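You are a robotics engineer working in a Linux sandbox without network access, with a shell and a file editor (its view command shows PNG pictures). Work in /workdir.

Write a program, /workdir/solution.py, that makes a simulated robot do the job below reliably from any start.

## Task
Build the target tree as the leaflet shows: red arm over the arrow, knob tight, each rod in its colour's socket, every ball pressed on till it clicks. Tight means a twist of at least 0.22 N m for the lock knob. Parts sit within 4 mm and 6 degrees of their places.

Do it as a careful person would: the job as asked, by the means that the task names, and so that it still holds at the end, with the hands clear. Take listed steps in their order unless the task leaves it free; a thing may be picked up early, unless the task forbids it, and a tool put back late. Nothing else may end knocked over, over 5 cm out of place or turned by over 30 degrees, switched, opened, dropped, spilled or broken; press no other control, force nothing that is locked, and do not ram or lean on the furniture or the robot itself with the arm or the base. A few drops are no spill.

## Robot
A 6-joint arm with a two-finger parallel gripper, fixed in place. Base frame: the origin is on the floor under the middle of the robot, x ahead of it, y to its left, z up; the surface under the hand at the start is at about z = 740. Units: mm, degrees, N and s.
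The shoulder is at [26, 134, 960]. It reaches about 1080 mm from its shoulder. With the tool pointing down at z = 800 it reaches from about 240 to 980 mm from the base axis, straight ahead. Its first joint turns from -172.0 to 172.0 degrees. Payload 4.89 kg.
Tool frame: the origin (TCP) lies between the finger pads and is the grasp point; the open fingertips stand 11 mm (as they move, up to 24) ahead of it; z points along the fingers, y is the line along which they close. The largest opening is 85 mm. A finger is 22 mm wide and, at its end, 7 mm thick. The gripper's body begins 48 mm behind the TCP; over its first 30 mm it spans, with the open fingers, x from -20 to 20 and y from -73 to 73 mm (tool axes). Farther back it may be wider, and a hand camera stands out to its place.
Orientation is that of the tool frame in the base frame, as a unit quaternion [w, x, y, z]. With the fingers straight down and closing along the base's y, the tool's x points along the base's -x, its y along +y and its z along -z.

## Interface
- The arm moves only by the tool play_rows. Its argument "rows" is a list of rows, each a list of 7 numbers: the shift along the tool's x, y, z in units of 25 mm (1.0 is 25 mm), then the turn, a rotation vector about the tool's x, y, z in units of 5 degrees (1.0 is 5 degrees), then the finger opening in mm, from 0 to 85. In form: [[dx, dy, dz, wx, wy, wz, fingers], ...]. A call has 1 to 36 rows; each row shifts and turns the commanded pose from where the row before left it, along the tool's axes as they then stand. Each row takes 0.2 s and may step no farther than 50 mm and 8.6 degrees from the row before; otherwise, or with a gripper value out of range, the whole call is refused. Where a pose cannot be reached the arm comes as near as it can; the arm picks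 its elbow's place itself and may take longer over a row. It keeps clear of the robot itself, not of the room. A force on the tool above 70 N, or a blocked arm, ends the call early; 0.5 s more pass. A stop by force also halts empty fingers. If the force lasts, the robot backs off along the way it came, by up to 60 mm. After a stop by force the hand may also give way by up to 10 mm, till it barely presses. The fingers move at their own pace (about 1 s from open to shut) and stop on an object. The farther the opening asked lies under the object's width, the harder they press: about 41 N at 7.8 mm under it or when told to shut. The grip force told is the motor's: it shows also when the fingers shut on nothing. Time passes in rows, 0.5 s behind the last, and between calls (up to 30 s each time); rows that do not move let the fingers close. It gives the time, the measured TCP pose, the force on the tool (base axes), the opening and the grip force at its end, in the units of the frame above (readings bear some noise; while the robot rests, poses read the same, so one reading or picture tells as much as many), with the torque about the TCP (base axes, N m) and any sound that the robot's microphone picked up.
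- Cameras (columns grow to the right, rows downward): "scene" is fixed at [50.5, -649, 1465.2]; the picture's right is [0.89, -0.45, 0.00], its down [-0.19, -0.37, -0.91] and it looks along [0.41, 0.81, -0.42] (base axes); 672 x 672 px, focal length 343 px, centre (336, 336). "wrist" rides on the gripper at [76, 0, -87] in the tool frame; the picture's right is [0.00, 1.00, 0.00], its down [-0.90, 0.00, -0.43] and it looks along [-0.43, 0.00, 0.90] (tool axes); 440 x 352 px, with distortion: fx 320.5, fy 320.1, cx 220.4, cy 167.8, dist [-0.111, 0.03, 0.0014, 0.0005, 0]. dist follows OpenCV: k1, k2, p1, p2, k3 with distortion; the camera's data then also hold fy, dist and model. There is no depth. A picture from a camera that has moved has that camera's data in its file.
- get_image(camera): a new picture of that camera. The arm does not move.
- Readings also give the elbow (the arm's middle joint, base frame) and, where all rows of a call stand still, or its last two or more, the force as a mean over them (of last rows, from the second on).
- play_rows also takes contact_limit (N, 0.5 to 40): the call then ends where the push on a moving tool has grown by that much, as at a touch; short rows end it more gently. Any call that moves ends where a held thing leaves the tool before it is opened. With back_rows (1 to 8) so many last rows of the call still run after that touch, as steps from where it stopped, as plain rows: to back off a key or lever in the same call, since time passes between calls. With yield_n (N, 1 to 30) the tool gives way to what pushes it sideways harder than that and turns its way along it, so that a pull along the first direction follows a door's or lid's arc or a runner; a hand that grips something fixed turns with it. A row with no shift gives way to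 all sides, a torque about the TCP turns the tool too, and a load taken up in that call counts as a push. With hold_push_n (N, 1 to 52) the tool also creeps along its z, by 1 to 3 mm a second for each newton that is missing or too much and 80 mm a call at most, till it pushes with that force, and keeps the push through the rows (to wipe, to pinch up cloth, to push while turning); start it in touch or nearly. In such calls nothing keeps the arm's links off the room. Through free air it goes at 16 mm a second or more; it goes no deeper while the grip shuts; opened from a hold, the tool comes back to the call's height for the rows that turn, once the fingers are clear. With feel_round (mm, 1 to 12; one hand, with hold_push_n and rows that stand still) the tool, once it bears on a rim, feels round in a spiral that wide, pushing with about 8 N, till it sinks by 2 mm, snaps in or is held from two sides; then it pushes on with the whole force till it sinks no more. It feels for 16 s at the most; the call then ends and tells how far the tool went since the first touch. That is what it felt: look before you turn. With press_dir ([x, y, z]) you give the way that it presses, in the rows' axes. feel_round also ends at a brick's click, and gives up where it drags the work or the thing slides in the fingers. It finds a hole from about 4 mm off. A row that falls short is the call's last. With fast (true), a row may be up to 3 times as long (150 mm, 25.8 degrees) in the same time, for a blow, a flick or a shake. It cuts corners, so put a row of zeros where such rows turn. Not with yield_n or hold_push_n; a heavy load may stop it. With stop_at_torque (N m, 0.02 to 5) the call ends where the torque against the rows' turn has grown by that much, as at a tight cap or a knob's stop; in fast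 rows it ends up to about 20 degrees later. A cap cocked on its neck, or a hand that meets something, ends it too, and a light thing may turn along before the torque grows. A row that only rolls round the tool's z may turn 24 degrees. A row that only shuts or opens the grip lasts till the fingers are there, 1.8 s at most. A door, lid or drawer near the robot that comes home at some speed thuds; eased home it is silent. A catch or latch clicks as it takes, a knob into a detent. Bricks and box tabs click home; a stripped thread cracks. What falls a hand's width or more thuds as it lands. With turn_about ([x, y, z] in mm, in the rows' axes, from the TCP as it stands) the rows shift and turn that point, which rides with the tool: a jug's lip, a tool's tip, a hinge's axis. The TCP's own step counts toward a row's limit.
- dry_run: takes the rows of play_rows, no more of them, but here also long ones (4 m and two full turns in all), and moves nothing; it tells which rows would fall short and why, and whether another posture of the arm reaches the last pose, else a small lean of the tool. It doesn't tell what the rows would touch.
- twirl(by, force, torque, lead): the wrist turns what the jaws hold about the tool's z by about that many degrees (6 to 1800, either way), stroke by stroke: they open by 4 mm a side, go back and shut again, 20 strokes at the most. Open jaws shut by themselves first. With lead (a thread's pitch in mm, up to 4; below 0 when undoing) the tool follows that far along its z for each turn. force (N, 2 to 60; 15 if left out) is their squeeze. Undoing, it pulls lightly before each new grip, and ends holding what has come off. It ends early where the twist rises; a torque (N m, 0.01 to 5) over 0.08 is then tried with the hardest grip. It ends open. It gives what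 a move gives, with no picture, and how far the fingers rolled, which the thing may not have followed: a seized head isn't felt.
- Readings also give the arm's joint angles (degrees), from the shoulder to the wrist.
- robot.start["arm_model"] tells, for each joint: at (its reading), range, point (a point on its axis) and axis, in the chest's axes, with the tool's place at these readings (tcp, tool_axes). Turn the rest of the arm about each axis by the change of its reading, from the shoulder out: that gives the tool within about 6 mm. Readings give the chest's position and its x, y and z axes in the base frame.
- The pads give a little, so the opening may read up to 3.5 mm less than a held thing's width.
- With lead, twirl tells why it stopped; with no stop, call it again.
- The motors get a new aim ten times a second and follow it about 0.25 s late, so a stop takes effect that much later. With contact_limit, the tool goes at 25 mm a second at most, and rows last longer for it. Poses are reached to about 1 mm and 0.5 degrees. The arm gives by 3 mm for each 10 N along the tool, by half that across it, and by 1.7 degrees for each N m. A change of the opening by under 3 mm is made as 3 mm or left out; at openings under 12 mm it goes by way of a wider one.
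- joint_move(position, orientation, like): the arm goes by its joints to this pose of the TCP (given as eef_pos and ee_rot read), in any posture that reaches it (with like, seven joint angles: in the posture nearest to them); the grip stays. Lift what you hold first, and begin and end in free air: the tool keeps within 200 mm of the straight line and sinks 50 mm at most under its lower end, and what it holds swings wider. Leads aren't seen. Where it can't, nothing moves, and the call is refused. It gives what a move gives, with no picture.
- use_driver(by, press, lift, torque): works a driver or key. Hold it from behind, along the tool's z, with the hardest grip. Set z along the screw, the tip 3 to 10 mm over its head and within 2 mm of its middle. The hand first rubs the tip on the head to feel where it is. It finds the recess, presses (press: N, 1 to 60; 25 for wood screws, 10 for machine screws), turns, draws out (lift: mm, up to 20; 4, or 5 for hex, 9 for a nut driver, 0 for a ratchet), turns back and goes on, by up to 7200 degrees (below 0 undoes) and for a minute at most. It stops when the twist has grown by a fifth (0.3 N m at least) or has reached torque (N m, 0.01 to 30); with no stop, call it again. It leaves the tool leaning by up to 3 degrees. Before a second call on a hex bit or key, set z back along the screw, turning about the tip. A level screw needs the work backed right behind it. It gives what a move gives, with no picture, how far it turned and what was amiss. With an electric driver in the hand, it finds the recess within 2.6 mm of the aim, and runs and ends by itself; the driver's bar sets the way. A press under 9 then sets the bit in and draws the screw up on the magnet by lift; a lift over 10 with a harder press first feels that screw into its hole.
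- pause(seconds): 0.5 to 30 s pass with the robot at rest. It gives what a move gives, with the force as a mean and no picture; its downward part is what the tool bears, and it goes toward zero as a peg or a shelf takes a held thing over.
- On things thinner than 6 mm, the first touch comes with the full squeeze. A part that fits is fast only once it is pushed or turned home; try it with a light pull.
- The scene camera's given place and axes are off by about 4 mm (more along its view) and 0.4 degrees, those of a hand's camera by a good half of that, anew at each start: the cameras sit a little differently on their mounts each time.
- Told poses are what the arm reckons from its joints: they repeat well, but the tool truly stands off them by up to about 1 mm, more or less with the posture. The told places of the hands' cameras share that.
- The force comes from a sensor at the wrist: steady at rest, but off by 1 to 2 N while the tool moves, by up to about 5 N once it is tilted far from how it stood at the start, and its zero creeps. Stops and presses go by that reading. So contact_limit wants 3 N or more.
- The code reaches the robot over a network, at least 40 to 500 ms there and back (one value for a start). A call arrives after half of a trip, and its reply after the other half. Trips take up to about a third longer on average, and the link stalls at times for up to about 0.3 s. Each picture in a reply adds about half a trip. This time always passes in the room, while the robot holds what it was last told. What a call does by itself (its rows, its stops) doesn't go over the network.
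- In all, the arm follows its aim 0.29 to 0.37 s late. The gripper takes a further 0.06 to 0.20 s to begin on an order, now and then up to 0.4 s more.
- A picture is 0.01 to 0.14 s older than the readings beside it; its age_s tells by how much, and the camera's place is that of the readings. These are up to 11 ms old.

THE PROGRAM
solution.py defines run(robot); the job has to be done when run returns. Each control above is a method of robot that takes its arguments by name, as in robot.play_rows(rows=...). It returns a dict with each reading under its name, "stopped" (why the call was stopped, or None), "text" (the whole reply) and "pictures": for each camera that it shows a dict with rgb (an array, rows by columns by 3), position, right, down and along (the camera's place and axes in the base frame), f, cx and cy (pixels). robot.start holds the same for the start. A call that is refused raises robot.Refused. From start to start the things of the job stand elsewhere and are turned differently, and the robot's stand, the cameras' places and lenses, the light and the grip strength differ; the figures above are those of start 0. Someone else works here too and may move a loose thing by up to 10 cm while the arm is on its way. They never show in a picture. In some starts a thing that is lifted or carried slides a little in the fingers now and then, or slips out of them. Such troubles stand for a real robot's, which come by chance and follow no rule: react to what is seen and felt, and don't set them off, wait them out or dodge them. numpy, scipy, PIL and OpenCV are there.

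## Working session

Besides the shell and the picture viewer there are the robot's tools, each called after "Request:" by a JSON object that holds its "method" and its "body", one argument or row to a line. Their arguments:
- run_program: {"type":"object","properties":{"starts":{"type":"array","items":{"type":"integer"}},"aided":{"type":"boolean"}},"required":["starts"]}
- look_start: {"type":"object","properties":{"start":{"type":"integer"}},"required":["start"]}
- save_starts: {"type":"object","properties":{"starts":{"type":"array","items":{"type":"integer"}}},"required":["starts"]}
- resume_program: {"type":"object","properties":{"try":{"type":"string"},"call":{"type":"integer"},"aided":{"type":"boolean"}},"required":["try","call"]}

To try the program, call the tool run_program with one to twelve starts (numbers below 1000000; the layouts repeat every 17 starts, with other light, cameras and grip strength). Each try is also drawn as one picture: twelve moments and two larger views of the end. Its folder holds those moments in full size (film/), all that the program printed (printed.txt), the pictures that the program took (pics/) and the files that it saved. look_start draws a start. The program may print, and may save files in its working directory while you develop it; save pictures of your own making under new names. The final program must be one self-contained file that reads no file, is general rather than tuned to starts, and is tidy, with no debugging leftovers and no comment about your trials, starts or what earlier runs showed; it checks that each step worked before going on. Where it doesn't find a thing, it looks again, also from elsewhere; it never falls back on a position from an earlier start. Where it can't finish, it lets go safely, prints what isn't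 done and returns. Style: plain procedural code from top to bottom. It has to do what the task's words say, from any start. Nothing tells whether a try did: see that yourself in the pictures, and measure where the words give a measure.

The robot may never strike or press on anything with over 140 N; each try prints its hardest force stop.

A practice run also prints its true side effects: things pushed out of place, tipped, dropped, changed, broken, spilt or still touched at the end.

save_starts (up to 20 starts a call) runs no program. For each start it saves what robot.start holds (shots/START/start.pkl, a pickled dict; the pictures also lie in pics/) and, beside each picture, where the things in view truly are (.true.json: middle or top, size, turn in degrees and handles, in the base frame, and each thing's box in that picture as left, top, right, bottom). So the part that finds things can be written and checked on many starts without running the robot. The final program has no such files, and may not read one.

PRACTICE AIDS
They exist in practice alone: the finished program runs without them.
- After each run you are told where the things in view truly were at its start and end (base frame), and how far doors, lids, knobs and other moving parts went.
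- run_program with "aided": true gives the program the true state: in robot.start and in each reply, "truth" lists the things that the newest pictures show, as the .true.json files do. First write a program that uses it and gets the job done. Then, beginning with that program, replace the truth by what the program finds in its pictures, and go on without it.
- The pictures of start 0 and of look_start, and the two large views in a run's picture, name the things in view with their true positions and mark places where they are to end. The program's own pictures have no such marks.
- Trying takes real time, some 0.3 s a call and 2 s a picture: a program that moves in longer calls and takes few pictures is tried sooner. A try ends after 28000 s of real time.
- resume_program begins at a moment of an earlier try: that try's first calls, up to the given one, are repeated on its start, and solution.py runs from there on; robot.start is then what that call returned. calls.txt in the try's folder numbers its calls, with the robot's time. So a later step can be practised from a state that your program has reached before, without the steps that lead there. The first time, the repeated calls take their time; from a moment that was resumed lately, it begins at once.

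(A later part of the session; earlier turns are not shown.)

Request:
{"method": "run_program", "body": {
  "starts": [73,83,84,85,86,87,88,89,90,91,92,93]
}}

```text
start 73: the program ran to its end; ended at 1767 s after 786 calls; force stops 0; side effects: tt ball3 on the floor; picture: runs/024_start73/film.png
truly, at the start (base frame, mm): target tree foot middle [505.0, 329.0, 784.0], turned -114.0 degrees; five-arm hub middle [326.0, 465.0, 757.0], turned 141.0 degrees; blue target rod middle [837.0, 119.0, 800.0], turned -47.0 degrees; green target rod middle [776.0, 185.0, 808.0], turned -47.0 degrees; orange target rod middle [807.0, 152.0, 793.0], turned -47.0 degrees; lock knob middle [360.0, 305.0, 764.0], turned -147.0 degrees; target ball middle [474.0, 187.0, 756.0], turned -14.0 degrees; target ball middle [567.0, 63.0, 756.0], turned 168.0 degrees; target ball middle [734.0, 14.0, 756.0], turned -63.0 degrees; target ball middle [563.0, 198.0, 756.0], turned -67.0 degrees; large target ball middle [637.0, 290.0, 761.0], turned -97.0 degrees; ball holder middle [658.0, 120.0, 745.0], turned -45.0 degrees
truly, at the end (base frame, mm): target tree foot middle [505.0, 329.0, 784.0], turned -114.0 degrees; five-arm hub middle [501.0, 331.0, 802.0], turned -114.0 degrees; red target rod middle [453.0, 352.0, 827.0], turned -16.0 degrees; blue target rod middle [460.0, 279.0, 846.0], turned -24.0 degrees; yellow target rod middle [535.0, 277.0, 833.0], turned -44.0 degrees; green target rod middle [575.0, 344.0, 853.0], turned -36.0 degrees; orange target rod middle [512.0, 393.0, 840.0], turned -18.0 degrees; lock knob middle [505.0, 329.0, 841.0], turned -58.0 degrees; target ball middle [547.0, 256.0, 877.0], turned -9.0 degrees; target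 ball middle [439.0, 255.0, 903.0], turned -178.0 degrees; target ball middle [514.0, 420.0, 890.0], turned -8.0 degrees; target ball middle [434.0, 360.0, 864.0], turned -9.0 degrees; large target ball middle [505.0, 329.0, 878.0], turned -94.0 degrees; ball holder middle [658.0, 120.0, 745.0], turned -45.0 degrees; target tree leaflet middle [789.0, 509.0, 873.0], turned -46.0 degrees; rod holder middle [757.0, 191.0, 752.0], turned -50.0 degrees
the lock knob is not where it was seen
the ball for the red rod slipped out of the fingers
the fingers did not get the ball for the green rod properly
the ball for the green rod is not to be seen
the ball for the green rod is not to be seen
the ball for the green rod is not to be seen
the ball for the green rod is not to be seen
the ball for the green rod is not to be seen
the ball for the green rod is not to be seen
the ball for the green rod is not to be seen
the ball for the green rod is not to be seen
the ball for the green rod is not to be seen
Not done: ball for the green rod
built 12 of 13; sim 1767 s, real 1862 s, calls 786

start 83: the program ran to its end; ended at 682 s after 299 calls; force stops 0; side effects: none; picture: runs/024_start83/film.png
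truly, at the start (base frame, mm): target tree foot middle [687.0, 422.0, 784.0], turned 78.0 degrees; five-arm hub middle [451.0, 411.0, 757.0], turned -102.0 degrees; red target rod middle [812.0, 254.0, 778.0], turned -45.0 degrees; blue target rod middle [907.0, 158.0, 800.0], turned -45.0 degrees; yellow target rod middle [781.0, 286.0, 785.0], turned -45.0 degrees; green target rod middle [844.0, 222.0, 808.0], turned -45.0 degrees; orange target rod middle [875.0, 190.0, 793.0], turned -45.0 degrees; lock knob middle [495.0, 524.0, 764.0], turned 116.0 degrees; target ball middle [589.0, 188.0, 756.0], turned 61.0 degrees; target ball middle [579.0, 276.0, 756.0], turned 58.0 degrees; target ball middle [876.0, 372.0, 756.0], turned -74.0 degrees; target ball middle [830.0, 13.0, 756.0], turned -86.0 degrees; large target ball middle [779.0, 41.0, 761.0], turned 19.0 degrees
truly, at the end (base frame, mm): target tree foot middle [688.0, 422.0, 784.0], turned 78.0 degrees; five-arm hub middle [692.0, 421.0, 802.0], turned 77.0 degrees; red target rod middle [742.0, 410.0, 827.0], turned -43.0 degrees; blue target rod middle [722.0, 480.0, 846.0], turned 9.0 degrees; yellow target rod middle [648.0, 467.0, 833.0], turned 1.0 degrees; green target rod middle [622.0, 394.0, 853.0], turned -35.0 degrees; orange target rod middle [694.0, 359.0, 840.0], turned -31.0 degrees; lock knob middle [688.0, 422.0, 841.0], turned -168.0 degrees; target ball middle [590.0, 380.0, 916.0], turned -12.0 degrees; target ball middle [697.0, 331.0, 890.0], turned 33.0 degrees; target ball middle [763.0, 405.0, 864.0], turned 67.0 degrees; target ball middle [631.0, 485.0, 877.0], turned -48.0 degrees; target ball middle [738.0, 508.0, 903.0], turned -44.0 degrees; large target ball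 middle [688.0, 422.0, 878.0], turned 46.0 degrees; target tree leaflet middle [793.0, 650.0, 873.0], turned -46.0 degrees; ball holder middle [689.0, 186.0, 745.0], turned -43.0 degrees
built 13 of 13; sim 682 s, real 872 s, calls 299

start 84: the program ran to its end; ended at 675 s after 322 calls; force stops 0; side effects: none; picture: runs/024_start84/film.png
truly, at the start (base frame, mm): target tree foot middle [389.0, 409.0, 784.0], turned -59.0 degrees; five-arm hub middle [445.0, 568.0, 757.0], turned -143.0 degrees; red target rod middle [707.0, 312.0, 778.0], turned -40.0 degrees; blue target rod middle [810.0, 225.0, 800.0], turned -40.0 degrees; yellow target rod middle [673.0, 341.0, 785.0], turned -40.0 degrees; green target rod middle [742.0, 283.0, 808.0], turned -40.0 degrees; orange target rod middle [776.0, 254.0, 793.0], turned -40.0 degrees; lock knob middle [561.0, 394.0, 764.0], turned 1.0 degrees; target ball middle [589.0, 470.0, 756.0], turned -130.0 degrees; target ball middle [728.0, 79.0, 756.0], turned 152.0 degrees; target ball middle [491.0, 307.0, 756.0], turned 89.0 degrees; target ball middle [773.0, 372.0, 756.0], turned -177.0 degrees; target ball middle [556.0, 279.0, 756.0], turned 144.0 degrees; large target ball middle [709.0, 462.0, 761.0], turned -113.0 degrees; ball holder middle [658.0, 191.0, 745.0], turned -45.0 degrees; rod holder middle [742.0, 283.0, 752.0], turned -40.0 degrees
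truly, at the end (base frame, mm): target tree foot middle [389.0, 409.0, 784.0], turned -59.0 degrees; five-arm hub middle [385.0, 407.0, 802.0], turned -58.0 degrees; red target rod middle [341.0, 380.0, 827.0], turned -21.0 degrees; blue target rod middle [405.0, 343.0, 846.0], turned -21.0 degrees; yellow target rod middle [449.0, 404.0, 833.0], turned -23.0 degrees; green target rod middle [417.0, 475.0, 853.0], turned -5.0 degrees; orange target rod middle [341.0, 450.0, 840.0], turned 12.0 degrees; lock knob middle [389.0, 409.0, 841.0], turned 112.0 degrees; target ball middle [323.0, 369.0, 864.0], turned -120.0 degrees; target ball middle [430.0, 507.0, 916.0], turned -164.0 degrees; target ball middle [473.0, 403.0, 877.0], turned 84.0 degrees; target ball middle [413.0, 313.0, 903.0], turned 170.0 degrees; target ball middle [319.0, 468.0, 890.0], turned -159.0 degrees; large target ball middle [389.0, 409.0, 878.0], turned -107.0 degrees
built 13 of 13; sim 675 s, real 890 s, calls 322

start 85: the program ran to its end; ended at 780 s after 296 calls; force stops 0; side effects: none; picture: runs/024_start85/film.png
truly, at the start (base frame, mm): target tree foot middle [517.0, 455.0, 784.0], turned -67.0 degrees; five-arm hub middle [352.0, 617.0, 757.0], turned -168.0 degrees; red target rod middle [775.0, 420.0, 778.0], turned -37.0 degrees; blue target rod middle [883.0, 340.0, 800.0], turned -37.0 degrees; yellow target rod middle [739.0, 447.0, 785.0], turned -37.0 degrees; green target rod middle [811.0, 394.0, 808.0], turned -37.0 degrees; orange target rod middle [847.0, 367.0, 793.0], turned -37.0 degrees; lock knob middle [448.0, 691.0, 764.0], turned -125.0 degrees; target ball middle [845.0, 184.0, 756.0], turned 155.0 degrees; target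 ball middle [656.0, 402.0, 756.0], turned -158.0 degrees; target ball middle [891.0, 441.0, 756.0], turned 113.0 degrees; target ball middle [640.0, 200.0, 756.0], turned 88.0 degrees; target ball middle [592.0, 326.0, 756.0], turned -22.0 degrees; large target ball middle [553.0, 282.0, 761.0], turned -31.0 degrees; ball holder middle [728.0, 262.0, 745.0], turned -45.0 degrees; rod holder middle [811.0, 394.0, 752.0], turned -37.0 degrees
truly, at the end (base frame, mm): target tree foot middle [517.0, 455.0, 784.0], turned -67.0 degrees; five-arm hub middle [513.0, 453.0, 802.0], turned -67.0 degrees; red target rod middle [465.0, 433.0, 827.0], turned -32.0 degrees; blue target rod middle [523.0, 388.0, 846.0], turned -9.0 degrees; yellow target rod middle [576.0, 441.0, 833.0], turned -41.0 degrees; green target rod middle [553.0, 516.0, 853.0], turned -21.0 degrees; orange target rod middle [475.0, 503.0, 840.0], turned 0.0 degrees; lock knob middle [517.0, 455.0, 841.0], turned -56.0 degrees; target ball middle [571.0, 546.0, 916.0], turned 179.0 degrees; target ball middle [446.0, 425.0, 864.0], turned -139.0 degrees; target ball middle [526.0, 356.0, 903.0], turned 65.0 degrees; target ball middle [457.0, 524.0, 890.0], turned 130.0 degrees; target ball middle [599.0, 436.0, 877.0], turned -20.0 degrees; large target ball middle [517.0, 455.0, 878.0], turned -17.0 degrees; target tree leaflet middle [774.0, 694.0, 873.0], turned -50.0 degrees; ball holder middle [728.0, 262.0, 745.0], turned -45.0 degrees
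built 13 of 13; sim 780 s, real 978 s, calls 296

start 86: the program ran to its end; ended at 694 s after 304 calls; force stops 0; side effects: none; picture: runs/024_start86/film.png
truly, at the start (base frame, mm): target tree foot middle [608.0, 506.0, 784.0], turned -100.0 degrees; five-arm hub middle [413.0, 727.0, 757.0], turned -32.0 degrees; red target rod middle [807.0, 372.0, 778.0], turned -41.0 degrees; blue target rod middle [908.0, 283.0, 800.0], turned -41.0 degrees; yellow target rod middle [773.0, 402.0, 785.0], turned -41.0 degrees; green target rod middle [841.0, 342.0, 808.0], turned -41.0 degrees; orange target rod middle [874.0, 312.0, 793.0], turned -41.0 degrees; lock knob middle [320.0, 542.0, 764.0], turned 108.0 degrees; target ball middle [814.0, 118.0, 756.0], turned 175.0 degrees; target ball middle [678.0, 183.0, 756.0], turned 61.0 degrees; target ball middle [558.0, 320.0, 756.0], turned 73.0 degrees; target ball middle [487.0, 349.0, 756.0], turned -101.0 degrees; target ball middle [588.0, 360.0, 756.0], turned -120.0 degrees; large target ball middle [673.0, 386.0, 761.0], turned -44.0 degrees; ball holder middle [728.0, 262.0, 745.0], turned -45.0 degrees
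truly, at the end (base frame, mm): target tree foot middle [608.0, 506.0, 784.0], turned -100.0 degrees; five-arm hub middle [604.0, 507.0, 802.0], turned -99.0 degrees; red target rod middle [552.0, 516.0, 827.0], turned -11.0 degrees; blue target rod middle [577.0, 447.0, 846.0], turned -16.0 degrees; yellow target rod middle [650.0, 464.0, 833.0], turned -33.0 degrees; green target rod middle [672.0, 538.0, 853.0], turned -25.0 degrees; orange target rod middle [598.0, 570.0, 840.0], turned -18.0 degrees; lock knob middle [608.0, 506.0, 841.0], turned -179.0 degrees; target ball middle [703.0, 554.0, 916.0], turned -151.0 degrees; target ball middle [563.0, 418.0, 903.0], turned 75.0 degrees; target ball middle [668.0, 447.0, 877.0], turned 65.0 degrees; target ball middle [594.0, 597.0, 890.0], turned -82.0 degrees; target ball middle [532.0, 519.0, 864.0], turned -125.0 degrees; large target ball middle [608.0, 506.0, 878.0], turned -28.0 degrees; target tree leaflet middle [808.0, 610.0, 873.0], turned -47.0 degrees; ball holder middle [728.0, 262.0, 745.0], turned -45.0 degrees
built 13 of 13; sim 694 s, real 874 s, calls 304

start 87: the program ran to its end; ended at 688 s after 308 calls; force stops 0; side effects: none; picture: runs/024_start87/film.png
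truly, at the start (base frame, mm): target tree foot middle [525.0, 377.0, 784.0], turned 179.0 degrees; five-arm hub middle [327.0, 440.0, 757.0], turned -26.0 degrees; red target rod middle [743.0, 220.0, 778.0], turned -38.0 degrees; blue target rod middle [850.0, 137.0, 800.0], turned -38.0 degrees; yellow target rod middle [708.0, 248.0, 785.0], turned -38.0 degrees; green target rod middle [779.0, 192.0, 808.0], turned -38.0 degrees; orange target rod middle [815.0, 165.0, 793.0], turned -38.0 degrees; lock knob middle [490.0, 200.0, 764.0], turned -113.0 degrees; target ball middle [797.0, 20.0, 756.0], turned -136.0 degrees; target ball middle [460.0, 148.0, 756.0], turned -33.0 degrees; target ball middle [733.0, 35.0, 756.0], turned 121.0 degrees; target ball middle [681.0, 332.0, 756.0], turned 80.0 degrees; target ball middle [979.0, 190.0, 756.0], turned -137.0 degrees; large target ball middle [896.0, 51.0, 761.0], turned -179.0 degrees; ball holder middle [658.0, 120.0, 745.0], turned -45.0 degrees
truly, at the end (base frame, mm): target tree foot middle [526.0, 378.0, 784.0], turned 179.0 degrees; five-arm hub middle [526.0, 382.0, 802.0], turned 179.0 degrees; red target rod middle [527.0, 434.0, 827.0], turned -1.0 degrees; blue target rod middle [462.0, 400.0, 846.0], turned 6.0 degrees; yellow target rod middle [489.0, 330.0, 833.0], turned -31.0 degrees; green target rod middle [566.0, 320.0, 853.0], turned -26.0 degrees; orange target rod middle [586.0, 396.0, 840.0], turned -19.0 degrees; lock knob middle [526.0, 378.0, 841.0], turned -14.0 degrees; target ball middle [613.0, 404.0, 890.0], turned -99.0 degrees; target ball middle [527.0, 455.0, 864.0], turned 6.0 degrees; target ball middle [432.0, 410.0, 903.0], turned -163.0 degrees; target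 ball middle [475.0, 310.0, 877.0], turned 38.0 degrees; target ball middle [587.0, 291.0, 916.0], turned -140.0 degrees; large target ball middle [526.0, 378.0, 878.0], turned -149.0 degrees; target tree leaflet middle [765.0, 559.0, 873.0], turned -49.0 degrees; ball holder middle [658.0, 120.0, 745.0], turned -45.0 degrees
[slid] hub [ 0.3  0.2 -0.1  0.  -0.3 -4.2]
[slid] orange rod [-0.1  0.6 -0.3  1.1 -0.2  0.2]
built 13 of 13; sim 688 s, real 914 s, calls 308

start 88: the program ran to its end; ended at 733 s after 332 calls; force stops 0; side effects: none; picture: runs/024_start88/film.png
truly, at the start (base frame, mm): target tree foot middle [522.0, 447.0, 784.0], turned 77.0 degrees; five-arm hub middle [383.0, 674.0, 757.0], turned -56.0 degrees; blue target rod middle [965.0, 223.0, 800.0], turned -40.0 degrees; yellow target rod middle [826.0, 337.0, 785.0], turned -40.0 degrees; green target rod middle [896.0, 280.0, 808.0], turned -40.0 degrees; orange target rod middle [930.0, 251.0, 793.0], turned -40.0 degrees; lock knob middle [710.0, 539.0, 764.0], turned -131.0 degrees; target ball middle [632.0, 284.0, 756.0], turned -90.0 degrees; target ball middle [916.0, 92.0, 756.0], turned -5.0 degrees; target ball middle [670.0, 166.0, 756.0], turned 148.0 degrees; target ball middle [714.0, 437.0, 756.0], turned -113.0 degrees; large target ball middle [749.0, 99.0, 761.0], turned 132.0 degrees
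truly, at the end (base frame, mm): target tree foot middle [522.0, 447.0, 784.0], turned 77.0 degrees; five-arm hub middle [527.0, 446.0, 802.0], turned 77.0 degrees; red target rod middle [578.0, 435.0, 827.0], turned -33.0 degrees; blue target rod middle [557.0, 505.0, 846.0], turned 6.0 degrees; yellow target rod middle [483.0, 492.0, 833.0], turned 5.0 degrees; green target rod middle [457.0, 419.0, 853.0], turned -20.0 degrees; orange target rod middle [528.0, 384.0, 840.0], turned -18.0 degrees; lock knob middle [522.0, 447.0, 841.0], turned -30.0 degrees; target ball middle [425.0, 404.0, 916.0], turned 10.0 degrees; target ball middle [598.0, 431.0, 864.0], turned -90.0 degrees; target ball middle [573.0, 532.0, 903.0], turned 36.0 degrees; target ball middle [466.0, 510.0, 877.0], turned -158.0 degrees; target ball middle [531.0, 356.0, 890.0], turned -132.0 degrees; large target ball middle [522.0, 447.0, 878.0], turned 169.0 degrees; target tree leaflet middle [795.0, 657.0, 873.0], turned -42.0 degrees; ball holder middle [764.0, 226.0, 745.0], turned -45.0 degrees
built 13 of 13; sim 733 s, real 916 s, calls 332

start 89: the program ran to its end; ended at 694 s after 311 calls; force stops 0; side effects: none; picture: runs/024_start89/film.png
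truly, at the start (base frame, mm): target tree foot middle [507.0, 320.0, 784.0], turned 52.0 degrees; five-arm hub middle [350.0, 431.0, 757.0], turned 117.0 degrees; red target rod middle [767.0, 249.0, 778.0], turned -41.0 degrees; blue target rod middle [868.0, 160.0, 800.0], turned -41.0 degrees; yellow target rod middle [733.0, 278.0, 785.0], turned -41.0 degrees; green target rod middle [800.0, 219.0, 808.0], turned -41.0 degrees; orange target rod middle [834.0, 190.0, 793.0], turned -41.0 degrees; lock knob middle [531.0, 525.0, 764.0], turned 46.0 degrees; target ball middle [925.0, 246.0, 756.0], turned -81.0 degrees; target ball middle [575.0, 445.0, 756.0], turned -113.0 degrees; target ball middle [645.0, 464.0, 756.0], turned -101.0 degrees; target ball middle [589.0, 241.0, 756.0], turned 63.0 degrees; target ball middle [1015.0, 225.0, 756.0], turned -128.0 degrees; large target ball middle [642.0, 314.0, 761.0], turned 47.0 degrees; ball holder middle [693.0, 156.0, 745.0], turned -45.0 degrees; rod holder middle [800.0, 219.0, 752.0], turned -41.0 degrees
truly, at the end (base frame, mm): target tree foot middle [507.0, 320.0, 784.0], turned 51.0 degrees; five-arm hub middle [510.0, 318.0, 802.0], turned 52.0 degrees; red target rod middle [551.0, 285.0, 827.0], turned -50.0 degrees; blue target rod middle [563.0, 358.0, 846.0], turned -15.0 degrees; yellow target rod middle [490.0, 378.0, 833.0], turned 3.0 degrees; green target rod middle [436.0, 323.0, 853.0], turned -13.0 degrees; orange target rod middle [485.0, 260.0, 840.0], turned -37.0 degrees; lock knob middle [507.0, 320.0, 841.0], turned 119.0 degrees; target ball middle [589.0, 375.0, 903.0], turned -64.0 degrees; target ball middle [567.0, 273.0, 864.0], turned -93.0 degrees; target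 ball middle [483.0, 401.0, 877.0], turned -82.0 degrees; target ball middle [475.0, 234.0, 890.0], turned -9.0 degrees; target ball middle [401.0, 325.0, 916.0], turned -120.0 degrees; large target ball middle [507.0, 320.0, 878.0], turned 55.0 degrees; ball holder middle [693.0, 156.0, 745.0], turned -45.0 degrees; rod holder middle [800.0, 219.0, 752.0], turned -41.0 degrees
built 13 of 13; sim 694 s, real 890 s, calls 311

start 90: the program ran to its end; ended at 686 s after 299 calls; force stops 0; side effects: none; picture: runs/024_start90/film.png
truly, at the start (base frame, mm): target tree foot middle [505.0, 329.0, 784.0], turned -114.0 degrees; five-arm hub middle [326.0, 465.0, 757.0], turned 141.0 degrees; red target rod middle [745.0, 218.0, 778.0], turned -47.0 degrees; blue target rod middle [837.0, 119.0, 800.0], turned -47.0 degrees; yellow target rod middle [714.0, 251.0, 785.0], turned -47.0 degrees; green target rod middle [776.0, 185.0, 808.0], turned -47.0 degrees; orange target rod middle [807.0, 152.0, 793.0], turned -47.0 degrees; lock knob middle [360.0, 305.0, 764.0], turned -147.0 degrees; target ball middle [474.0, 187.0, 756.0], turned -14.0 degrees; target ball middle [567.0, 63.0, 756.0], turned 168.0 degrees; target ball middle [734.0, 14.0, 756.0], turned -63.0 degrees; target ball middle [603.0, 427.0, 756.0], turned -132.0 degrees; target ball middle [563.0, 198.0, 756.0], turned -67.0 degrees; large target ball middle [637.0, 290.0, 761.0], turned -97.0 degrees; ball holder middle [658.0, 120.0, 745.0], turned -45.0 degrees; rod holder middle [776.0, 185.0, 752.0], turned -47.0 degrees
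truly, at the end (base frame, mm): target tree foot middle [505.0, 329.0, 784.0], turned -114.0 degrees; five-arm hub middle [501.0, 331.0, 802.0], turned -114.0 degrees; red target rod middle [454.0, 352.0, 827.0], turned -10.0 degrees; blue target rod middle [460.0, 279.0, 846.0], turned -25.0 degrees; yellow target rod middle [536.0, 277.0, 833.0], turned -56.0 degrees; green target rod middle [575.0, 344.0, 853.0], turned -33.0 degrees; orange target rod middle [512.0, 393.0, 840.0], turned -2.0 degrees; lock knob middle [505.0, 329.0, 841.0], turned -66.0 degrees; target ball middle [435.0, 360.0, 864.0], turned 27.0 degrees; target ball middle [609.0, 352.0, 916.0], turned -171.0 degrees; target ball middle [439.0, 255.0, 903.0], turned -44.0 degrees; target ball middle [548.0, 256.0, 877.0], turned -101.0 degrees; target ball middle [514.0, 420.0, 890.0], turned -82.0 degrees; large target ball middle [505.0, 329.0, 878.0], turned -90.0 degrees; target tree leaflet middle [789.0, 509.0, 873.0], turned -46.0 degrees; ball holder middle [658.0, 120.0, 745.0], turned -45.0 degrees
built 13 of 13; sim 686 s, real 886 s, calls 299

start 91: the program ran to its end; ended at 700 s after 329 calls; force stops 0; side effects: none; picture: runs/024_start91/film.png
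truly, at the start (base frame, mm): target tree foot middle [592.0, 467.0, 784.0], turned -54.0 degrees; five-arm hub middle [440.0, 683.0, 757.0], turned -157.0 degrees; red target rod middle [793.0, 345.0, 778.0], turned -37.0 degrees; blue target rod middle [901.0, 263.0, 800.0], turned -37.0 degrees; yellow target rod middle [757.0, 372.0, 785.0], turned -37.0 degrees; green target rod middle [829.0, 318.0, 808.0], turned -37.0 degrees; orange target rod middle [865.0, 290.0, 793.0], turned -37.0 degrees; lock knob middle [526.0, 317.0, 764.0], turned -96.0 degrees; target ball middle [713.0, 442.0, 756.0], turned -21.0 degrees; target ball middle [709.0, 65.0, 756.0], turned -2.0 degrees; target ball middle [422.0, 418.0, 756.0], turned 125.0 degrees; target ball middle [896.0, 128.0, 756.0], turned -75.0 degrees; target ball middle [567.0, 267.0, 756.0], turned -60.0 degrees; large target ball middle [778.0, 110.0, 761.0], turned 157.0 degrees
truly, at the end (base frame, mm): target tree foot middle [592.0, 467.0, 784.0], turned -54.0 degrees; five-arm hub middle [588.0, 465.0, 802.0], turned -54.0 degrees; red target rod middle [546.0, 434.0, 827.0], turned -29.0 degrees; blue target rod middle [613.0, 403.0, 846.0], turned -15.0 degrees; yellow target rod middle [652.0, 467.0, 833.0], turned -39.0 degrees; green target rod middle [614.0, 535.0, 853.0], turned -7.0 degrees; orange target rod middle [541.0, 505.0, 840.0], turned 5.0 degrees; lock knob middle [592.0, 467.0, 841.0], turned 2.0 degrees; target ball middle [518.0, 522.0, 890.0], turned -78.0 degrees; target ball middle [626.0, 568.0, 916.0], turned 36.0 degrees; target ball middle [530.0, 422.0, 864.0], turned 132.0 degrees; target ball middle [622.0, 373.0, 903.0], turned -67.0 degrees; target ball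 middle [676.0, 467.0, 877.0], turned -54.0 degrees; large target ball middle [592.0, 467.0, 878.0], turned -167.0 degrees; target tree leaflet middle [801.0, 581.0, 873.0], turned -47.0 degrees; ball holder middle [693.0, 226.0, 745.0], turned -45.0 degrees
the ball for the red rod is not where it was seen
built 13 of 13; sim 700 s, real 892 s, calls 329

start 92: the program ran to its end; ended at 1771 s after 818 calls; force stops 0; side effects: tt ball1 on the floor; picture: runs/024_start92/film.png
truly, at the start (base frame, mm): target tree foot middle [625.0, 486.0, 784.0], turned -145.0 degrees; five-arm hub middle [346.0, 502.0, 757.0], turned 66.0 degrees; red target rod middle [817.0, 303.0, 778.0], turned -48.0 degrees; blue target rod middle [908.0, 204.0, 800.0], turned -48.0 degrees; yellow target rod middle [787.0, 337.0, 785.0], turned -48.0 degrees; green target rod middle [847.0, 270.0, 808.0], turned -48.0 degrees; orange target rod middle [877.0, 237.0, 793.0], turned -48.0 degrees; lock knob middle [541.0, 559.0, 764.0], turned -29.0 degrees; target ball middle [990.0, 337.0, 756.0], turned -63.0 degrees; target ball middle [414.0, 418.0, 756.0], turned -73.0 degrees; target ball middle [625.0, 170.0, 756.0], turned 88.0 degrees; target ball middle [609.0, 313.0, 756.0], turned 99.0 degrees; target ball middle [559.0, 330.0, 756.0], turned 49.0 degrees; large target ball middle [694.0, 317.0, 761.0], turned -61.0 degrees; ball holder middle [693.0, 226.0, 745.0], turned -45.0 degrees
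truly, at the end (base frame, mm): target tree foot middle [625.0, 486.0, 784.0], turned -145.0 degrees; five-arm hub middle [622.0, 489.0, 802.0], turned -146.0 degrees; red target rod middle [593.0, 532.0, 827.0], turned -11.0 degrees; blue target rod middle [560.0, 466.0, 846.0], turned -9.0 degrees; yellow target rod middle [623.0, 425.0, 833.0], turned -26.0 degrees; green target rod middle [692.0, 462.0, 853.0], turned -45.0 degrees; orange target rod middle [664.0, 536.0, 840.0], turned -24.0 degrees; lock knob middle [625.0, 486.0, 841.0], turned 58.0 degrees; target ball middle [530.0, 457.0, 903.0], turned -51.0 degrees; target ball middle [681.0, 558.0, 890.0], turned 114.0 degrees; target ball middle [622.0, 401.0, 877.0], turned 98.0 degrees; target ball middle [582.0, 549.0, 864.0], turned 70.0 degrees; large target ball middle [625.0, 486.0, 878.0], turned -93.0 degrees; target tree leaflet middle [819.0, 598.0, 873.0], turned -39.0 degrees; ball holder middle [696.0, 223.0, 745.0], turned -46.0 degrees; rod holder middle [847.0, 270.0, 752.0], turned -48.0 degrees
the ball for the yellow rod is not where it was seen
the ball for the yellow rod slipped out of the fingers
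the ball for the green rod is not to be seen
the ball for the green rod is not to be seen
the ball for the green rod is not to be seen
the ball for the green rod is not to be seen
the ball for the green rod is not to be seen
the ball for the green rod is not to be seen
the ball for the green rod is not where it was seen
the ball for the green rod is not to be seen
the ball for the green rod is not to be seen
the ball for the green rod is not to be seen
Not done: ball for the green rod
built 12 of 13; sim 1771 s, real 1865 s, calls 818

start 93: the program ran to its end; ended at 698 s after 305 calls; force stops 0; side effects: none; picture: runs/024_start93/film.png
truly, at the start (base frame, mm): target tree foot middle [534.0, 497.0, 784.0], turned -49.0 degrees; five-arm hub middle [347.0, 640.0, 757.0], turned -169.0 degrees; red target rod middle [735.0, 340.0, 778.0], turned -48.0 degrees; blue target rod middle [826.0, 240.0, 800.0], turned -48.0 degrees; yellow target rod middle [705.0, 373.0, 785.0], turned -48.0 degrees; green target rod middle [765.0, 306.0, 808.0], turned -48.0 degrees; orange target rod middle [795.0, 273.0, 793.0], turned -48.0 degrees; lock knob middle [497.0, 613.0, 764.0], turned -88.0 degrees; target ball middle [800.0, 124.0, 756.0], turned -125.0 degrees; target ball middle [936.0, 341.0, 756.0], turned 165.0 degrees; target ball middle [519.0, 343.0, 756.0], turned 74.0 degrees; target ball middle [692.0, 97.0, 756.0], turned 126.0 degrees; target ball middle [421.0, 411.0, 756.0], turned 159.0 degrees; large target ball middle [689.0, 468.0, 761.0], turned -142.0 degrees; ball holder middle [658.0, 262.0, 745.0], turned -45.0 degrees; rod holder middle [765.0, 306.0, 752.0], turned -48.0 degrees
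truly, at the end (base frame, mm): target tree foot middle [534.0, 497.0, 784.0], turned -49.0 degrees; five-arm hub middle [530.0, 494.0, 802.0], turned -50.0 degrees; red target rod middle [491.0, 460.0, 827.0], turned -32.0 degrees; blue target rod middle [559.0, 434.0, 846.0], turned -24.0 degrees; yellow target rod middle [594.0, 501.0, 833.0], turned -29.0 degrees; green target rod middle [551.0, 566.0, 853.0], turned -16.0 degrees; orange target rod middle [480.0, 530.0, 840.0], turned -6.0 degrees; lock knob middle [534.0, 497.0, 841.0], turned -4.0 degrees; target ball middle [456.0, 545.0, 890.0], turned -82.0 degrees; target ball middle [560.0, 600.0, 916.0], turned -172.0 degrees; target ball middle [618.0, 502.0, 877.0], turned 73.0 degrees; target ball middle [571.0, 405.0, 903.0], turned 151.0 degrees; target ball middle [475.0, 447.0, 864.0], turned 157.0 degrees; large target ball middle [534.0, 497.0, 878.0], turned -126.0 degrees; target tree leaflet middle [752.0, 668.0, 873.0], turned -37.0 degrees; ball holder middle [658.0, 262.0, 745.0], turned -45.0 degrees
built 13 of 13; sim 698 s, real 911 s, calls 305
```

```bash
cd /workdir && grep -n "PRINT" runs/024_start73/debug.txt | head -5; n=$(grep -n "PRINT the ball for the red rod slipped" runs/024_start73/debug.txt | cut -d: -f1); sed -n "$((n-16)),$((n+45))p" runs/024_start73/debug.txt | cut -c1-420
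```

```text
60:PRINT the lock knob is not where it was seen
285:PRINT the ball for the red rod slipped out of the fingers
503:PRINT the fingers did not get the ball for the green rod properly
548:PRINT the ball for the green rod is not to be seen
592:PRINT the ball for the green rod is not to be seen
    fit #217 follow_carrier hub 0.75/806 [-0.2  0.3  0.7 -0.   0.   0. ] 
    fit #217 in_place red rod 0.81/59 [ 0.  -0.   0.3  0.1  0.1  0. ] 
PLAN_GRASP ball for the red rod
    plan_grasp 0.1s ('lean -0 h20 bite 15 o41', 'roll 56 tilt 0', 'seat')
PICK ball for the red rod
  #218 travel 17  t 544.2 [604.8, 427.8, 853.0] F [-0.1, -0.3, 0.5] o 41.7  
    fit #219 grip ball for the red rod 1.00/49 [-0.9 -0.3  0.   0.  -0.   0. ] 
  #220 straight 1  t 545.2 [603.3, 427.5, 844.6] F [-0.3, 0.0, 0.1] o 41.7  
  #221 straight 4 {'contact_limit': 8} t 549.0 [602.8, 427.2, 768.7] F [-0.2, 0.0, 0.2] o 41.7  
    fit #222 grip ball for the red rod 0.95/111 [ 0.1  0.2  0.   0.  -0.  -0. ] 
  #223 straight 1 {'contact_limit': 8} t 550.1 [603.4, 428.0, 767.6] F [-0.5, -0.3, 0.1] o 41.7  
  #224 set_fingers 1  t 551.6 [603.8, 427.7, 767.7] F [-0.5, 0.1, -0.1] o 24.0  mean force: [-0.65, -0.1, -0.15]
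    fit #225 follow_held ball for the red rod 0.81/53 [ 0.1  0.1  0.1  0.  -0.   0. ] 
  #226 straight 5 {'contact_limit': 12} t 554.1 [603.4, 427.6, 807.7] F [-0.7, -0.5, -0.6] o 24.0  
MOUNT ball for the red rod
  #227 travel 21  t 559.5 [410.6, 371.3, 911.8] F [-1.2, 0.0, -1.5] o 0.0 seat[ 0.2 -0.5 43.2] heard: thud | stopped in row 21: the held thing left the tool; the commanded pose is now the measured one
PRINT the ball for the red rod slipped out of the fingers
  #228 straight 6 {'contact_limit': 15} t 561.8 [410.2, 370.8, 951.8] F [-0.8, -0.4, -1.7] o 0.0  heard: thud, thud
SURVEY 
  #229 travel 11  t 564.8 [92.7, 566.0, 1080.1] F [-0.5, -0.1, -0.1] o 85.2  
  #231 travel 7  t 567.1 [257.5, 403.2, 1079.1] F [-0.4, 0.1, -0.3] o 85.2  
  #233 travel 7  t 569.5 [420.8, 241.3, 1079.8] F [-0.9, -0.2, -0.1] o 85.2  
  #235 travel 7  t 572.0 [586.0, 80.4, 1080.0] F [-0.6, 0.2, -0.2] o 85.2  
  #237 travel 7  t 574.3 [752.2, -80.8, 1080.8] F [-0.6, -0.2, -0.1] o 85.2  
  #239 travel 5  t 576.2 [862.0, 34.1, 1080.1] F [-0.3, -0.1, 0.1] o 85.2  
  #241 travel 7  t 578.6 [698.7, 194.7, 1080.2] F [-0.2, -0.2, 0.0] o 85.2  
  #243 travel 7  t 580.9 [533.9, 356.5, 1080.5] F [0.1, 0.0, 0.0] o 85.2  
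  #245 travel 7  t 583.3 [369.3, 517.2, 1079.9] F [-0.3, -0.1, -0.2] o 85.2  
  #247 travel 7  t 585.6 [204.4, 679.1, 1081.0] F [0.0, 0.0, 0.2] o 85.2  
FIND_ALL 
    find_all 12.6s [('foot', [506.0, 329.0, 740.0]), ('hub', [506.0, 329.0, 785.0]), ('lock knob', [506.0, 329.0, 817.0]), ('arge ball', [506.0, 330.0, 857.0]), ('green rod', [545.0, 338.0, 797.0]), ('blue rod', [480.0, 300.0, 797.0]), ('range rod', [510.0, 369.0, 797.0]), ('ellow rod', [526.0, 295.0, 797.0]), ('red rod', [470.0, 345.0, 797.0]), ('e red rod', [565.0, 198.0, 740.0]), ('ellow rod', [475.0, 187.0, 740.0
SIGHTINGS ball for the green rod
    sightings 1.1s [[493.0, 311.0, 792.0], [739.0, 103.0, 744.0], [518.0, 314.0, 756.0], [861.0, 121.0, 758.0], [623.0, 579.0, 752.0]]
  #249 travel 16  t 603.2 [492.6, 309.7, 892.6] F [-0.4, -0.2, 0.0] o 85.2  
  #251 travel 18  t 607.9 [492.4, 311.7, 872.4] F [-0.4, 0.1, -0.1] o 85.2  
  #253 travel 17  t 612.3 [492.6, 310.3, 916.5] F [-0.4, 0.1, 0.1] o 85.2  
SIGHTINGS ball for the green rod
    sightings 0.4s [[721.0, 268.0, 752.0], [499.0, 300.0, 752.0], [519.0, 347.0, 752.0], [639.0, 191.0, 752.0]]
FIND_FALLEN ball for the green rod
    find_fallen 0.2s ('0.00', array([498.9, 300.4, 752. ]), '')
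  #255 travel 24  t 618.7 [738.0, 102.2, 843.9] F [-0.1, 0.1, 0.2] o 85.2  
  #257 travel 11  t 621.9 [738.7, 103.5, 824.2] F [-0.3, -0.1, 0.2] o 85.2  
  #259 travel 11  t 625.1 [738.7, 103.6, 844.1] F [-0.7, -0.3, 0.0] o 85.2  
SIGHTINGS ball for the green rod
    sightings 0.4s [[867.0, 123.0, 752.0]]
FIND_FALLEN ball for the green rod
    find_fallen 0.2s ('0.00', array([738.7, 103.3, 744. ]), '')
  #261 travel 32  t 633.9 [516.9, 313.9, 856.7] F [0.0, -0.3, 0.0] o 85.2  
  #263 travel 20  t 639.0 [480.7, 288.3, 860.6] F [0.1, -0.8, -0.4] o 85.2  
  #265 travel 19  t 643.8 [518.0, 312.9, 881.6] F [-0.4, -0.4, -0.2] o 85.2  
SIGHTINGS ball for the green rod
    sightings 0.5s [[706.0, 237.0, 752.0], [501.0, 279.0, 752.0], [544.0, 309.0, 752.0]]
FIND_FALLEN ball for the green rod
    find_fallen 0.2s ('0.00', array([544.1, 309.5, 752. ]), '')
  #267 travel 30  t 651.7 [860.3, 120.6, 858.3] F [-0.7, -0.3, -0.1] o 85.2  
  #269 travel 12  t 655.0 [861.2, 121.2, 838.5] F [-0.5, 0.0, -0.2] o 85.2  
  #271 travel 11  t 658.2 [860.6, 120.2, 857.9] F [-0.2, 0.0, -0.3] o 85.2  
SIGHTINGS ball for the green rod
    sightings 0.5s []
FIND_FALLEN ball for the green rod
    find_fallen 0.2s ('0.58', array([860.9, 120.7, 758. ]), '')
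  #273 travel 23  t 664.5 [565.7, 199.5, 858.8] F [-0.1, -0.1, 0.2] o 85.2  
```

```bash
cd /workdir && n=$(grep -n "PRINT the ball for the yellow rod slipped" runs/024_start92/debug.txt | cut -d: -f1); sed -n "$((n-18)),$((n+30))p" runs/024_start92/debug.txt | cut -c1-420
```

```text
  #250 travel 7  t 572.7 [426.2, 590.0, 1078.8] F [1.0, -0.8, 0.3] o 85.2  
  #252 travel 7  t 574.9 [266.4, 743.8, 1080.9] F [0.7, -1.0, 0.1] o 85.2  
FIND_ALL 
    find_all 9.0s [('foot', [626.0, 486.0, 740.0]), ('hub', [626.0, 486.0, 785.0]), ('lock knob', [626.0, 486.0, 817.0]), ('arge ball', [625.0, 486.0, 857.0]), ('green rod', [663.0, 472.0, 797.0]), ('blue rod', [588.0, 475.0, 797.0]), ('range rod', [650.0, 517.0, 797.0]), ('ellow rod', [624.0, 446.0, 797.0]), ('red rod', [603.0, 519.0, 797.0]), ('e red rod', [587.0, 543.0, 849.0]), ('ellow rod', [479.0, 450.0, 740.0]
PLAN_GRASP ball for the yellow rod
    plan_grasp 0.1s ('lean 0 h20 bite 15 o41', 'roll -30 tilt 0', 'seat')
PICK ball for the yellow rod
  #254 travel 15  t 587.2 [478.6, 449.6, 851.7] F [0.7, -0.1, 0.6] o 40.8  
    fit #255 grip ball for the yellow rod 1.00/49 [-1.3 -0.3 -0.   0.  -0.  -0. ] 
  #256 straight 1  t 588.3 [477.2, 449.2, 846.0] F [0.6, -0.2, 0.3] o 40.8  
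  #257 straight 4 {'contact_limit': 8} t 592.1 [477.3, 449.6, 767.5] F [0.5, -0.5, 0.6] o 40.8  
    fit #258 grip ball for the yellow rod 0.95/111 [-0.3  0.1  0.   0.   0.  -0. ] 
  #259 straight 1 {'contact_limit': 8} t 593.2 [477.2, 449.5, 767.5] F [0.6, -0.3, 0.6] o 40.8  
  #260 set_fingers 1  t 594.7 [477.2, 449.5, 767.5] F [0.5, -0.1, 1.2] o 24.4  mean force: [0.5, -0.34, 0.94]
    fit #261 follow_held ball for the yellow rod 0.82/57 [ 0.   0.4  0.3  0.  -0.   0. ] 
  #262 straight 5 {'contact_limit': 12} t 597.2 [476.7, 449.2, 807.8] F [0.7, -0.2, -0.5] o 24.4  
MOUNT ball for the yellow rod
  #263 travel 13  t 598.6 [422.4, 390.7, 828.5] F [0.6, -0.2, -0.4] o 0.0  stopped in row 4: the held thing left the tool; the commanded pose is now the measured one
PRINT the ball for the yellow rod slipped out of the fingers
  #264 straight 6 {'contact_limit': 15} t 600.9 [422.0, 390.6, 868.5] F [0.7, -0.2, -0.2] o 0.0  heard: thud
SURVEY 
  #265 travel 12  t 604.1 [183.1, 658.0, 1080.3] F [1.0, -0.7, 0.0] o 84.8  
  #267 travel 9  t 606.7 [394.7, 450.6, 1078.2] F [0.8, -0.5, 0.4] o 84.8  
  #269 travel 9  t 609.5 [605.8, 243.6, 1079.8] F [0.6, 0.0, 0.1] o 84.8  
  #271 travel 9  t 612.2 [819.4, 39.4, 1080.7] F [0.6, 0.3, 0.1] o 84.8  
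  #273 travel 3  t 613.7 [861.5, 101.6, 1080.3] F [0.2, -0.6, 0.1] o 84.8  
  #275 travel 9  t 616.4 [669.2, 308.5, 1080.2] F [1.2, -0.6, 0.4] o 84.8  
  #277 travel 9  t 619.0 [456.9, 515.3, 1079.8] F [1.4, -0.7, 0.3] o 84.8  
  #279 travel 9  t 621.9 [245.4, 722.0, 1080.5] F [1.0, -0.9, 0.6] o 84.8  
FIND_ALL 
    find_all 8.2s [('foot', [626.0, 485.0, 740.0]), ('hub', [625.0, 485.0, 785.0]), ('lock knob', [626.0, 485.0, 817.0]), ('arge ball', [625.0, 485.0, 857.0]), ('green rod', [663.0, 471.0, 797.0]), ('blue rod', [587.0, 473.0, 797.0]), ('range rod', [650.0, 516.0, 797.0]), ('ellow rod', [624.0, 445.0, 797.0]), ('red rod', [603.0, 517.0, 797.0]), ('e red rod', [586.0, 542.0, 849.0]), ('ellow rod', [610.0, 312.0, 740.0]
SIGHTINGS ball for the yellow rod
    sightings 0.8s [[610.0, 311.0, 762.0], [592.0, 292.0, 838.0], [799.0, 356.0, 752.0], [682.0, 278.0, 752.0], [628.0, 240.0, 752.0]]
  #281 travel 18  t 635.2 [611.3, 312.4, 860.1] F [0.5, -0.4, 0.5] o 84.8  
  #283 travel 12  t 638.5 [610.2, 311.9, 842.5] F [1.0, -0.3, 0.6] o 84.8  
  #285 travel 15  t 642.4 [610.7, 311.4, 861.1] F [0.4, -0.5, 0.4] o 84.8  
SIGHTINGS ball for the yellow rod
    sightings 0.5s [[609.0, 313.0, 760.0], [752.0, 200.0, 752.0]]
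FIND_FALLEN ball for the yellow rod
    find_fallen 1.7s ('0.89', array([609.1, 313.4, 760. ]), '')
SIGHTINGS ball for the green rod
    sightings 0.8s [[799.0, 356.0, 752.0], [682.0, 278.0, 752.0], [628.0, 240.0, 752.0], [651.0, 636.0, 752.0], [668.0, 464.0, 752.0]]
  #287 travel 22  t 650.6 [798.8, 356.0, 853.1] F [0.5, -0.5, 0.6] o 84.8  
  #289 travel 11  t 653.8 [799.1, 355.7, 832.0] F [0.7, -0.5, 1.1] o 84.8  
  #291 travel 12  t 657.0 [798.6, 356.0, 851.9] F [0.8, -0.5, 0.1] o 84.8  
SIGHTINGS ball for the green rod
    sightings 0.4s []
FIND_FALLEN ball for the green rod
    find_fallen 0.2s ('0.00', array([799.2, 355.9, 752. ]), '')
```

```bash
cd /workdir && n=$(grep -n "PRINT the fingers did not get" runs/024_start73/debug.txt | cut -d: -f1); sed -n "$((n-48)),$((n+3))p" runs/024_start73/debug.txt | cut -c1-300; grep -n "find_all" runs/024_start73/debug.txt | sed -n 4,5p | cut -c330-900
```

```text
  #359 travel 11  t 818.0 [567.5, 63.4, 853.6] F [-0.7, -0.2, -0.3] o 40.8  
    fit #360 grip ball for the blue rod 0.98/49 [-0.2 -0.3  0.   0.  -0.   0. ] 
  #361 straight 1  t 819.1 [566.3, 63.3, 846.0] F [-0.1, 0.0, 0.1] o 40.8  
  #362 straight 4 {'contact_limit': 8} t 822.9 [567.1, 62.8, 768.3] F [-0.4, -0.2, 0.3] o 40.8  
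    fit #363 grip ball for the blue rod 0.98/111 [-0.3  0.2 -0.   0.  -0.  -0. ] 
  #364 straight 1 {'contact_limit': 8} t 824.1 [566.8, 64.0, 768.3] F [-0.6, -0.1, -0.1] o 40.8  
  #365 set_fingers 1  t 825.6 [566.8, 63.9, 768.3] F [-0.7, -0.1, -0.1] o 24.3  mean force: [-0.71, -0.13, -0.09]
    fit #366 follow_held ball for the blue rod 0.74/57 [-0.1  0.4 -0.2 -0.  -0.3 -0. ] 
  #367 straight 5 {'contact_limit': 12} t 828.7 [566.9, 63.8, 808.3] F [-0.5, 0.1, -0.5] o 24.3  
MOUNT ball for the blue rod
  #368 travel 8  t 831.2 [420.7, 235.7, 950.9] F [0.5, -0.7, -1.0] o 24.3 seat[ 0.6 -0.8 44.1] 
    fit #369 follow_held ball for the blue rod 0.80/55 [-0.1  0.1  0.2  0.  -0.5  0. ] 
    fit #369 follow_carrier hub 0.76/949 [ 0.1  0.2  0.4 -0.   0.  -0. ] 
    fit #369 follow_carrier blue rod 0.77/91 [ 0.   0.   0.  -0.2  0.1  0. ] 
  #370 straight 2 {'contact_limit': 8} t 833.4 [431.9, 246.2, 924.9] F [0.1, -0.5, -0.6] o 24.3 seat[-0.2  0.4 13.3] 
    fit #371 follow_held ball for the blue rod 0.85/54 [-0.1  0.2 -0.2  0.  -0.4  0. ] 
    fit #371 follow_carrier hub 0.76/821 [ 0.2  0.3  0.5 -0.   0.  -0.1] 
    fit #371 follow_carrier blue rod 0.69/81 [-0.   0.   0.  -0.1  0.   0. ] 
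  #372 straight 9 {'contact_limit': 4} t 835.6 [433.6, 248.4, 918.6] F [0.2, -0.2, -1.0] o 24.3 seat[0.3 0.3 6.6] stopped in row 6: CONTACT
  #373 press 6 {'hold_push_n': 6} t 837.5 [435.8, 250.1, 914.4] F [-1.7, -2.2, 4.2] o 24.3 seat[-0.   0.8  1.6] mean force: [-1.01, -1.76, 2.8]
  #374 press 8 {'hold_push_n': 12} t 839.8 [436.2, 250.9, 914.7] F [-4.0, -5.2, 10.2] o 24.3 seat[-1.   0.6  1.4] mean force: [-3.56, -4.6, 9.5]
  #375 press 8 {'hold_push_n': 18} t 842.1 [436.6, 251.2, 914.1] F [-6.0, -6.0, 16.0] o 24.3 seat[-1.2  0.7  0.6] mean force: [-5.33, -5.78, 14.16] | heard: snap
  #376 press 6 {'hold_push_n': 1.5} t 844.1 [436.0, 251.0, 913.6] F [0.0, -0.1, 2.1] o 24.3 seat[-0.5  0.3  0.5] mean force: [-0.89, -1.11, 3.99]
  #377 set_fingers 1  t 845.2 [436.0, 251.1, 912.6] F [0.4, -0.8, -0.6] o 34.8  mean force: [0.31, -0.61, 0.1]
  #378 straight 6  t 847.1 [416.6, 228.9, 965.0] F [0.5, 0.0, -1.6] o 34.8  
    fit #379 follow_carrier hub 0.82/1057 [-0.2 -0.4  0.5  0.   0.   0.2] 
    fit #379 follow_carrier blue rod 0.81/59 [ 0.   0.  -0.   0.1  0.   0. ] 
    fit #379 in_place ball for the blue rod 0.93/54 [-0.  -0.1  0.2 -0.  -0.   0. ] 
  #380 travel 15  t 851.4 [861.1, 123.0, 856.6] F [-0.8, -0.1, -0.3] o 34.8  
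  #382 travel 12  t 854.8 [861.9, 122.7, 837.4] F [-0.8, 0.1, -0.1] o 34.8  
  #384 travel 12  t 858.2 [861.5, 122.0, 858.7] F [-0.2, -0.3, -0.4] o 34.8  
SIGHTINGS ball for the green rod
    sightings 0.4s []
FIND_FALLEN ball for the green rod
    find_fallen 0.2s ('0.56', array([861.4, 122.2, 758.1]), '')
PLAN_GRASP ball for the green rod
    plan_grasp 2.3s None
PLAN_GRASP ball for the green rod
    plan_grasp 4.3s ('lean 0 h20 bite 15 o55', 'roll -1 tilt 0', 'move')
PICK ball for the green rod
  #386 travel 12  t 868.6 [865.2, 121.3, 851.1] F [-0.8, 0.3, 0.0] o 54.9  
    fit #387 grip ball for the green rod 0.71/17 [-0.1  0.1  0.  -0.   0.  -0. ] 
  #388 straight 1  t 869.8 [864.8, 122.7, 843.5] F [-0.4, -0.3, 0.1] o 54.9  
  #389 straight 4 {'contact_limit': 8} t 873.8 [865.6, 122.3, 766.3] F [-0.4, -0.2, -0.1] o 54.9  
    fit #390 grip ball for the green rod 0.56/36 [ 0.1  0.2  0.  -0.   0.  -0. ] 
  #391 straight 1 {'contact_limit': 8} t 874.9 [865.6, 122.3, 766.7] F [-0.4, 0.0, 0.0] o 54.9  
  #392 set_fingers 1  t 877.2 [865.6, 123.1, 766.3] F [-0.5, -0.3, -0.1] o 0.0  mean force: [0.53, -0.39, 0.67]
  #393 set_fingers 1  t 878.9 [865.6, 123.0, 766.6] F [-0.6, -0.3, -0.1] o 55.2  mean force: [-0.54, -0.38, -0.02]
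PRINT the fingers did not get the ball for the green rod properly
  #394 straight 6 {'contact_limit': 15} t 881.3 [865.4, 122.6, 807.0] F [-0.7, 0.0, -0.3] o 55.2  
SURVEY 
  #395 travel 27  t 887.6 [91.1, 562.8, 1079.9] F [-0.2, 0.0, -0.3] o 85.2  
470.0, 345.0, 797.0]), ('e red rod', [565.0, 198.0, 740.0]), ('ellow rod', [475.0, 187.0, 740.0]), ('range rod', [736.0, 14.0, 740.0]), (' blue rod', [568.0, 63.0, 740.0]), ('green rod', None), 8]
70.0, 345.0, 797.0]), ('e red rod', [443.0, 357.0, 849.0]), ('ellow rod', [544.0, 264.0, 862.0]), ('range rod', [514.0, 412.0, 875.0]), (' blue rod', [446.0, 261.0, 888.0]), ('green rod', None), 8]
```

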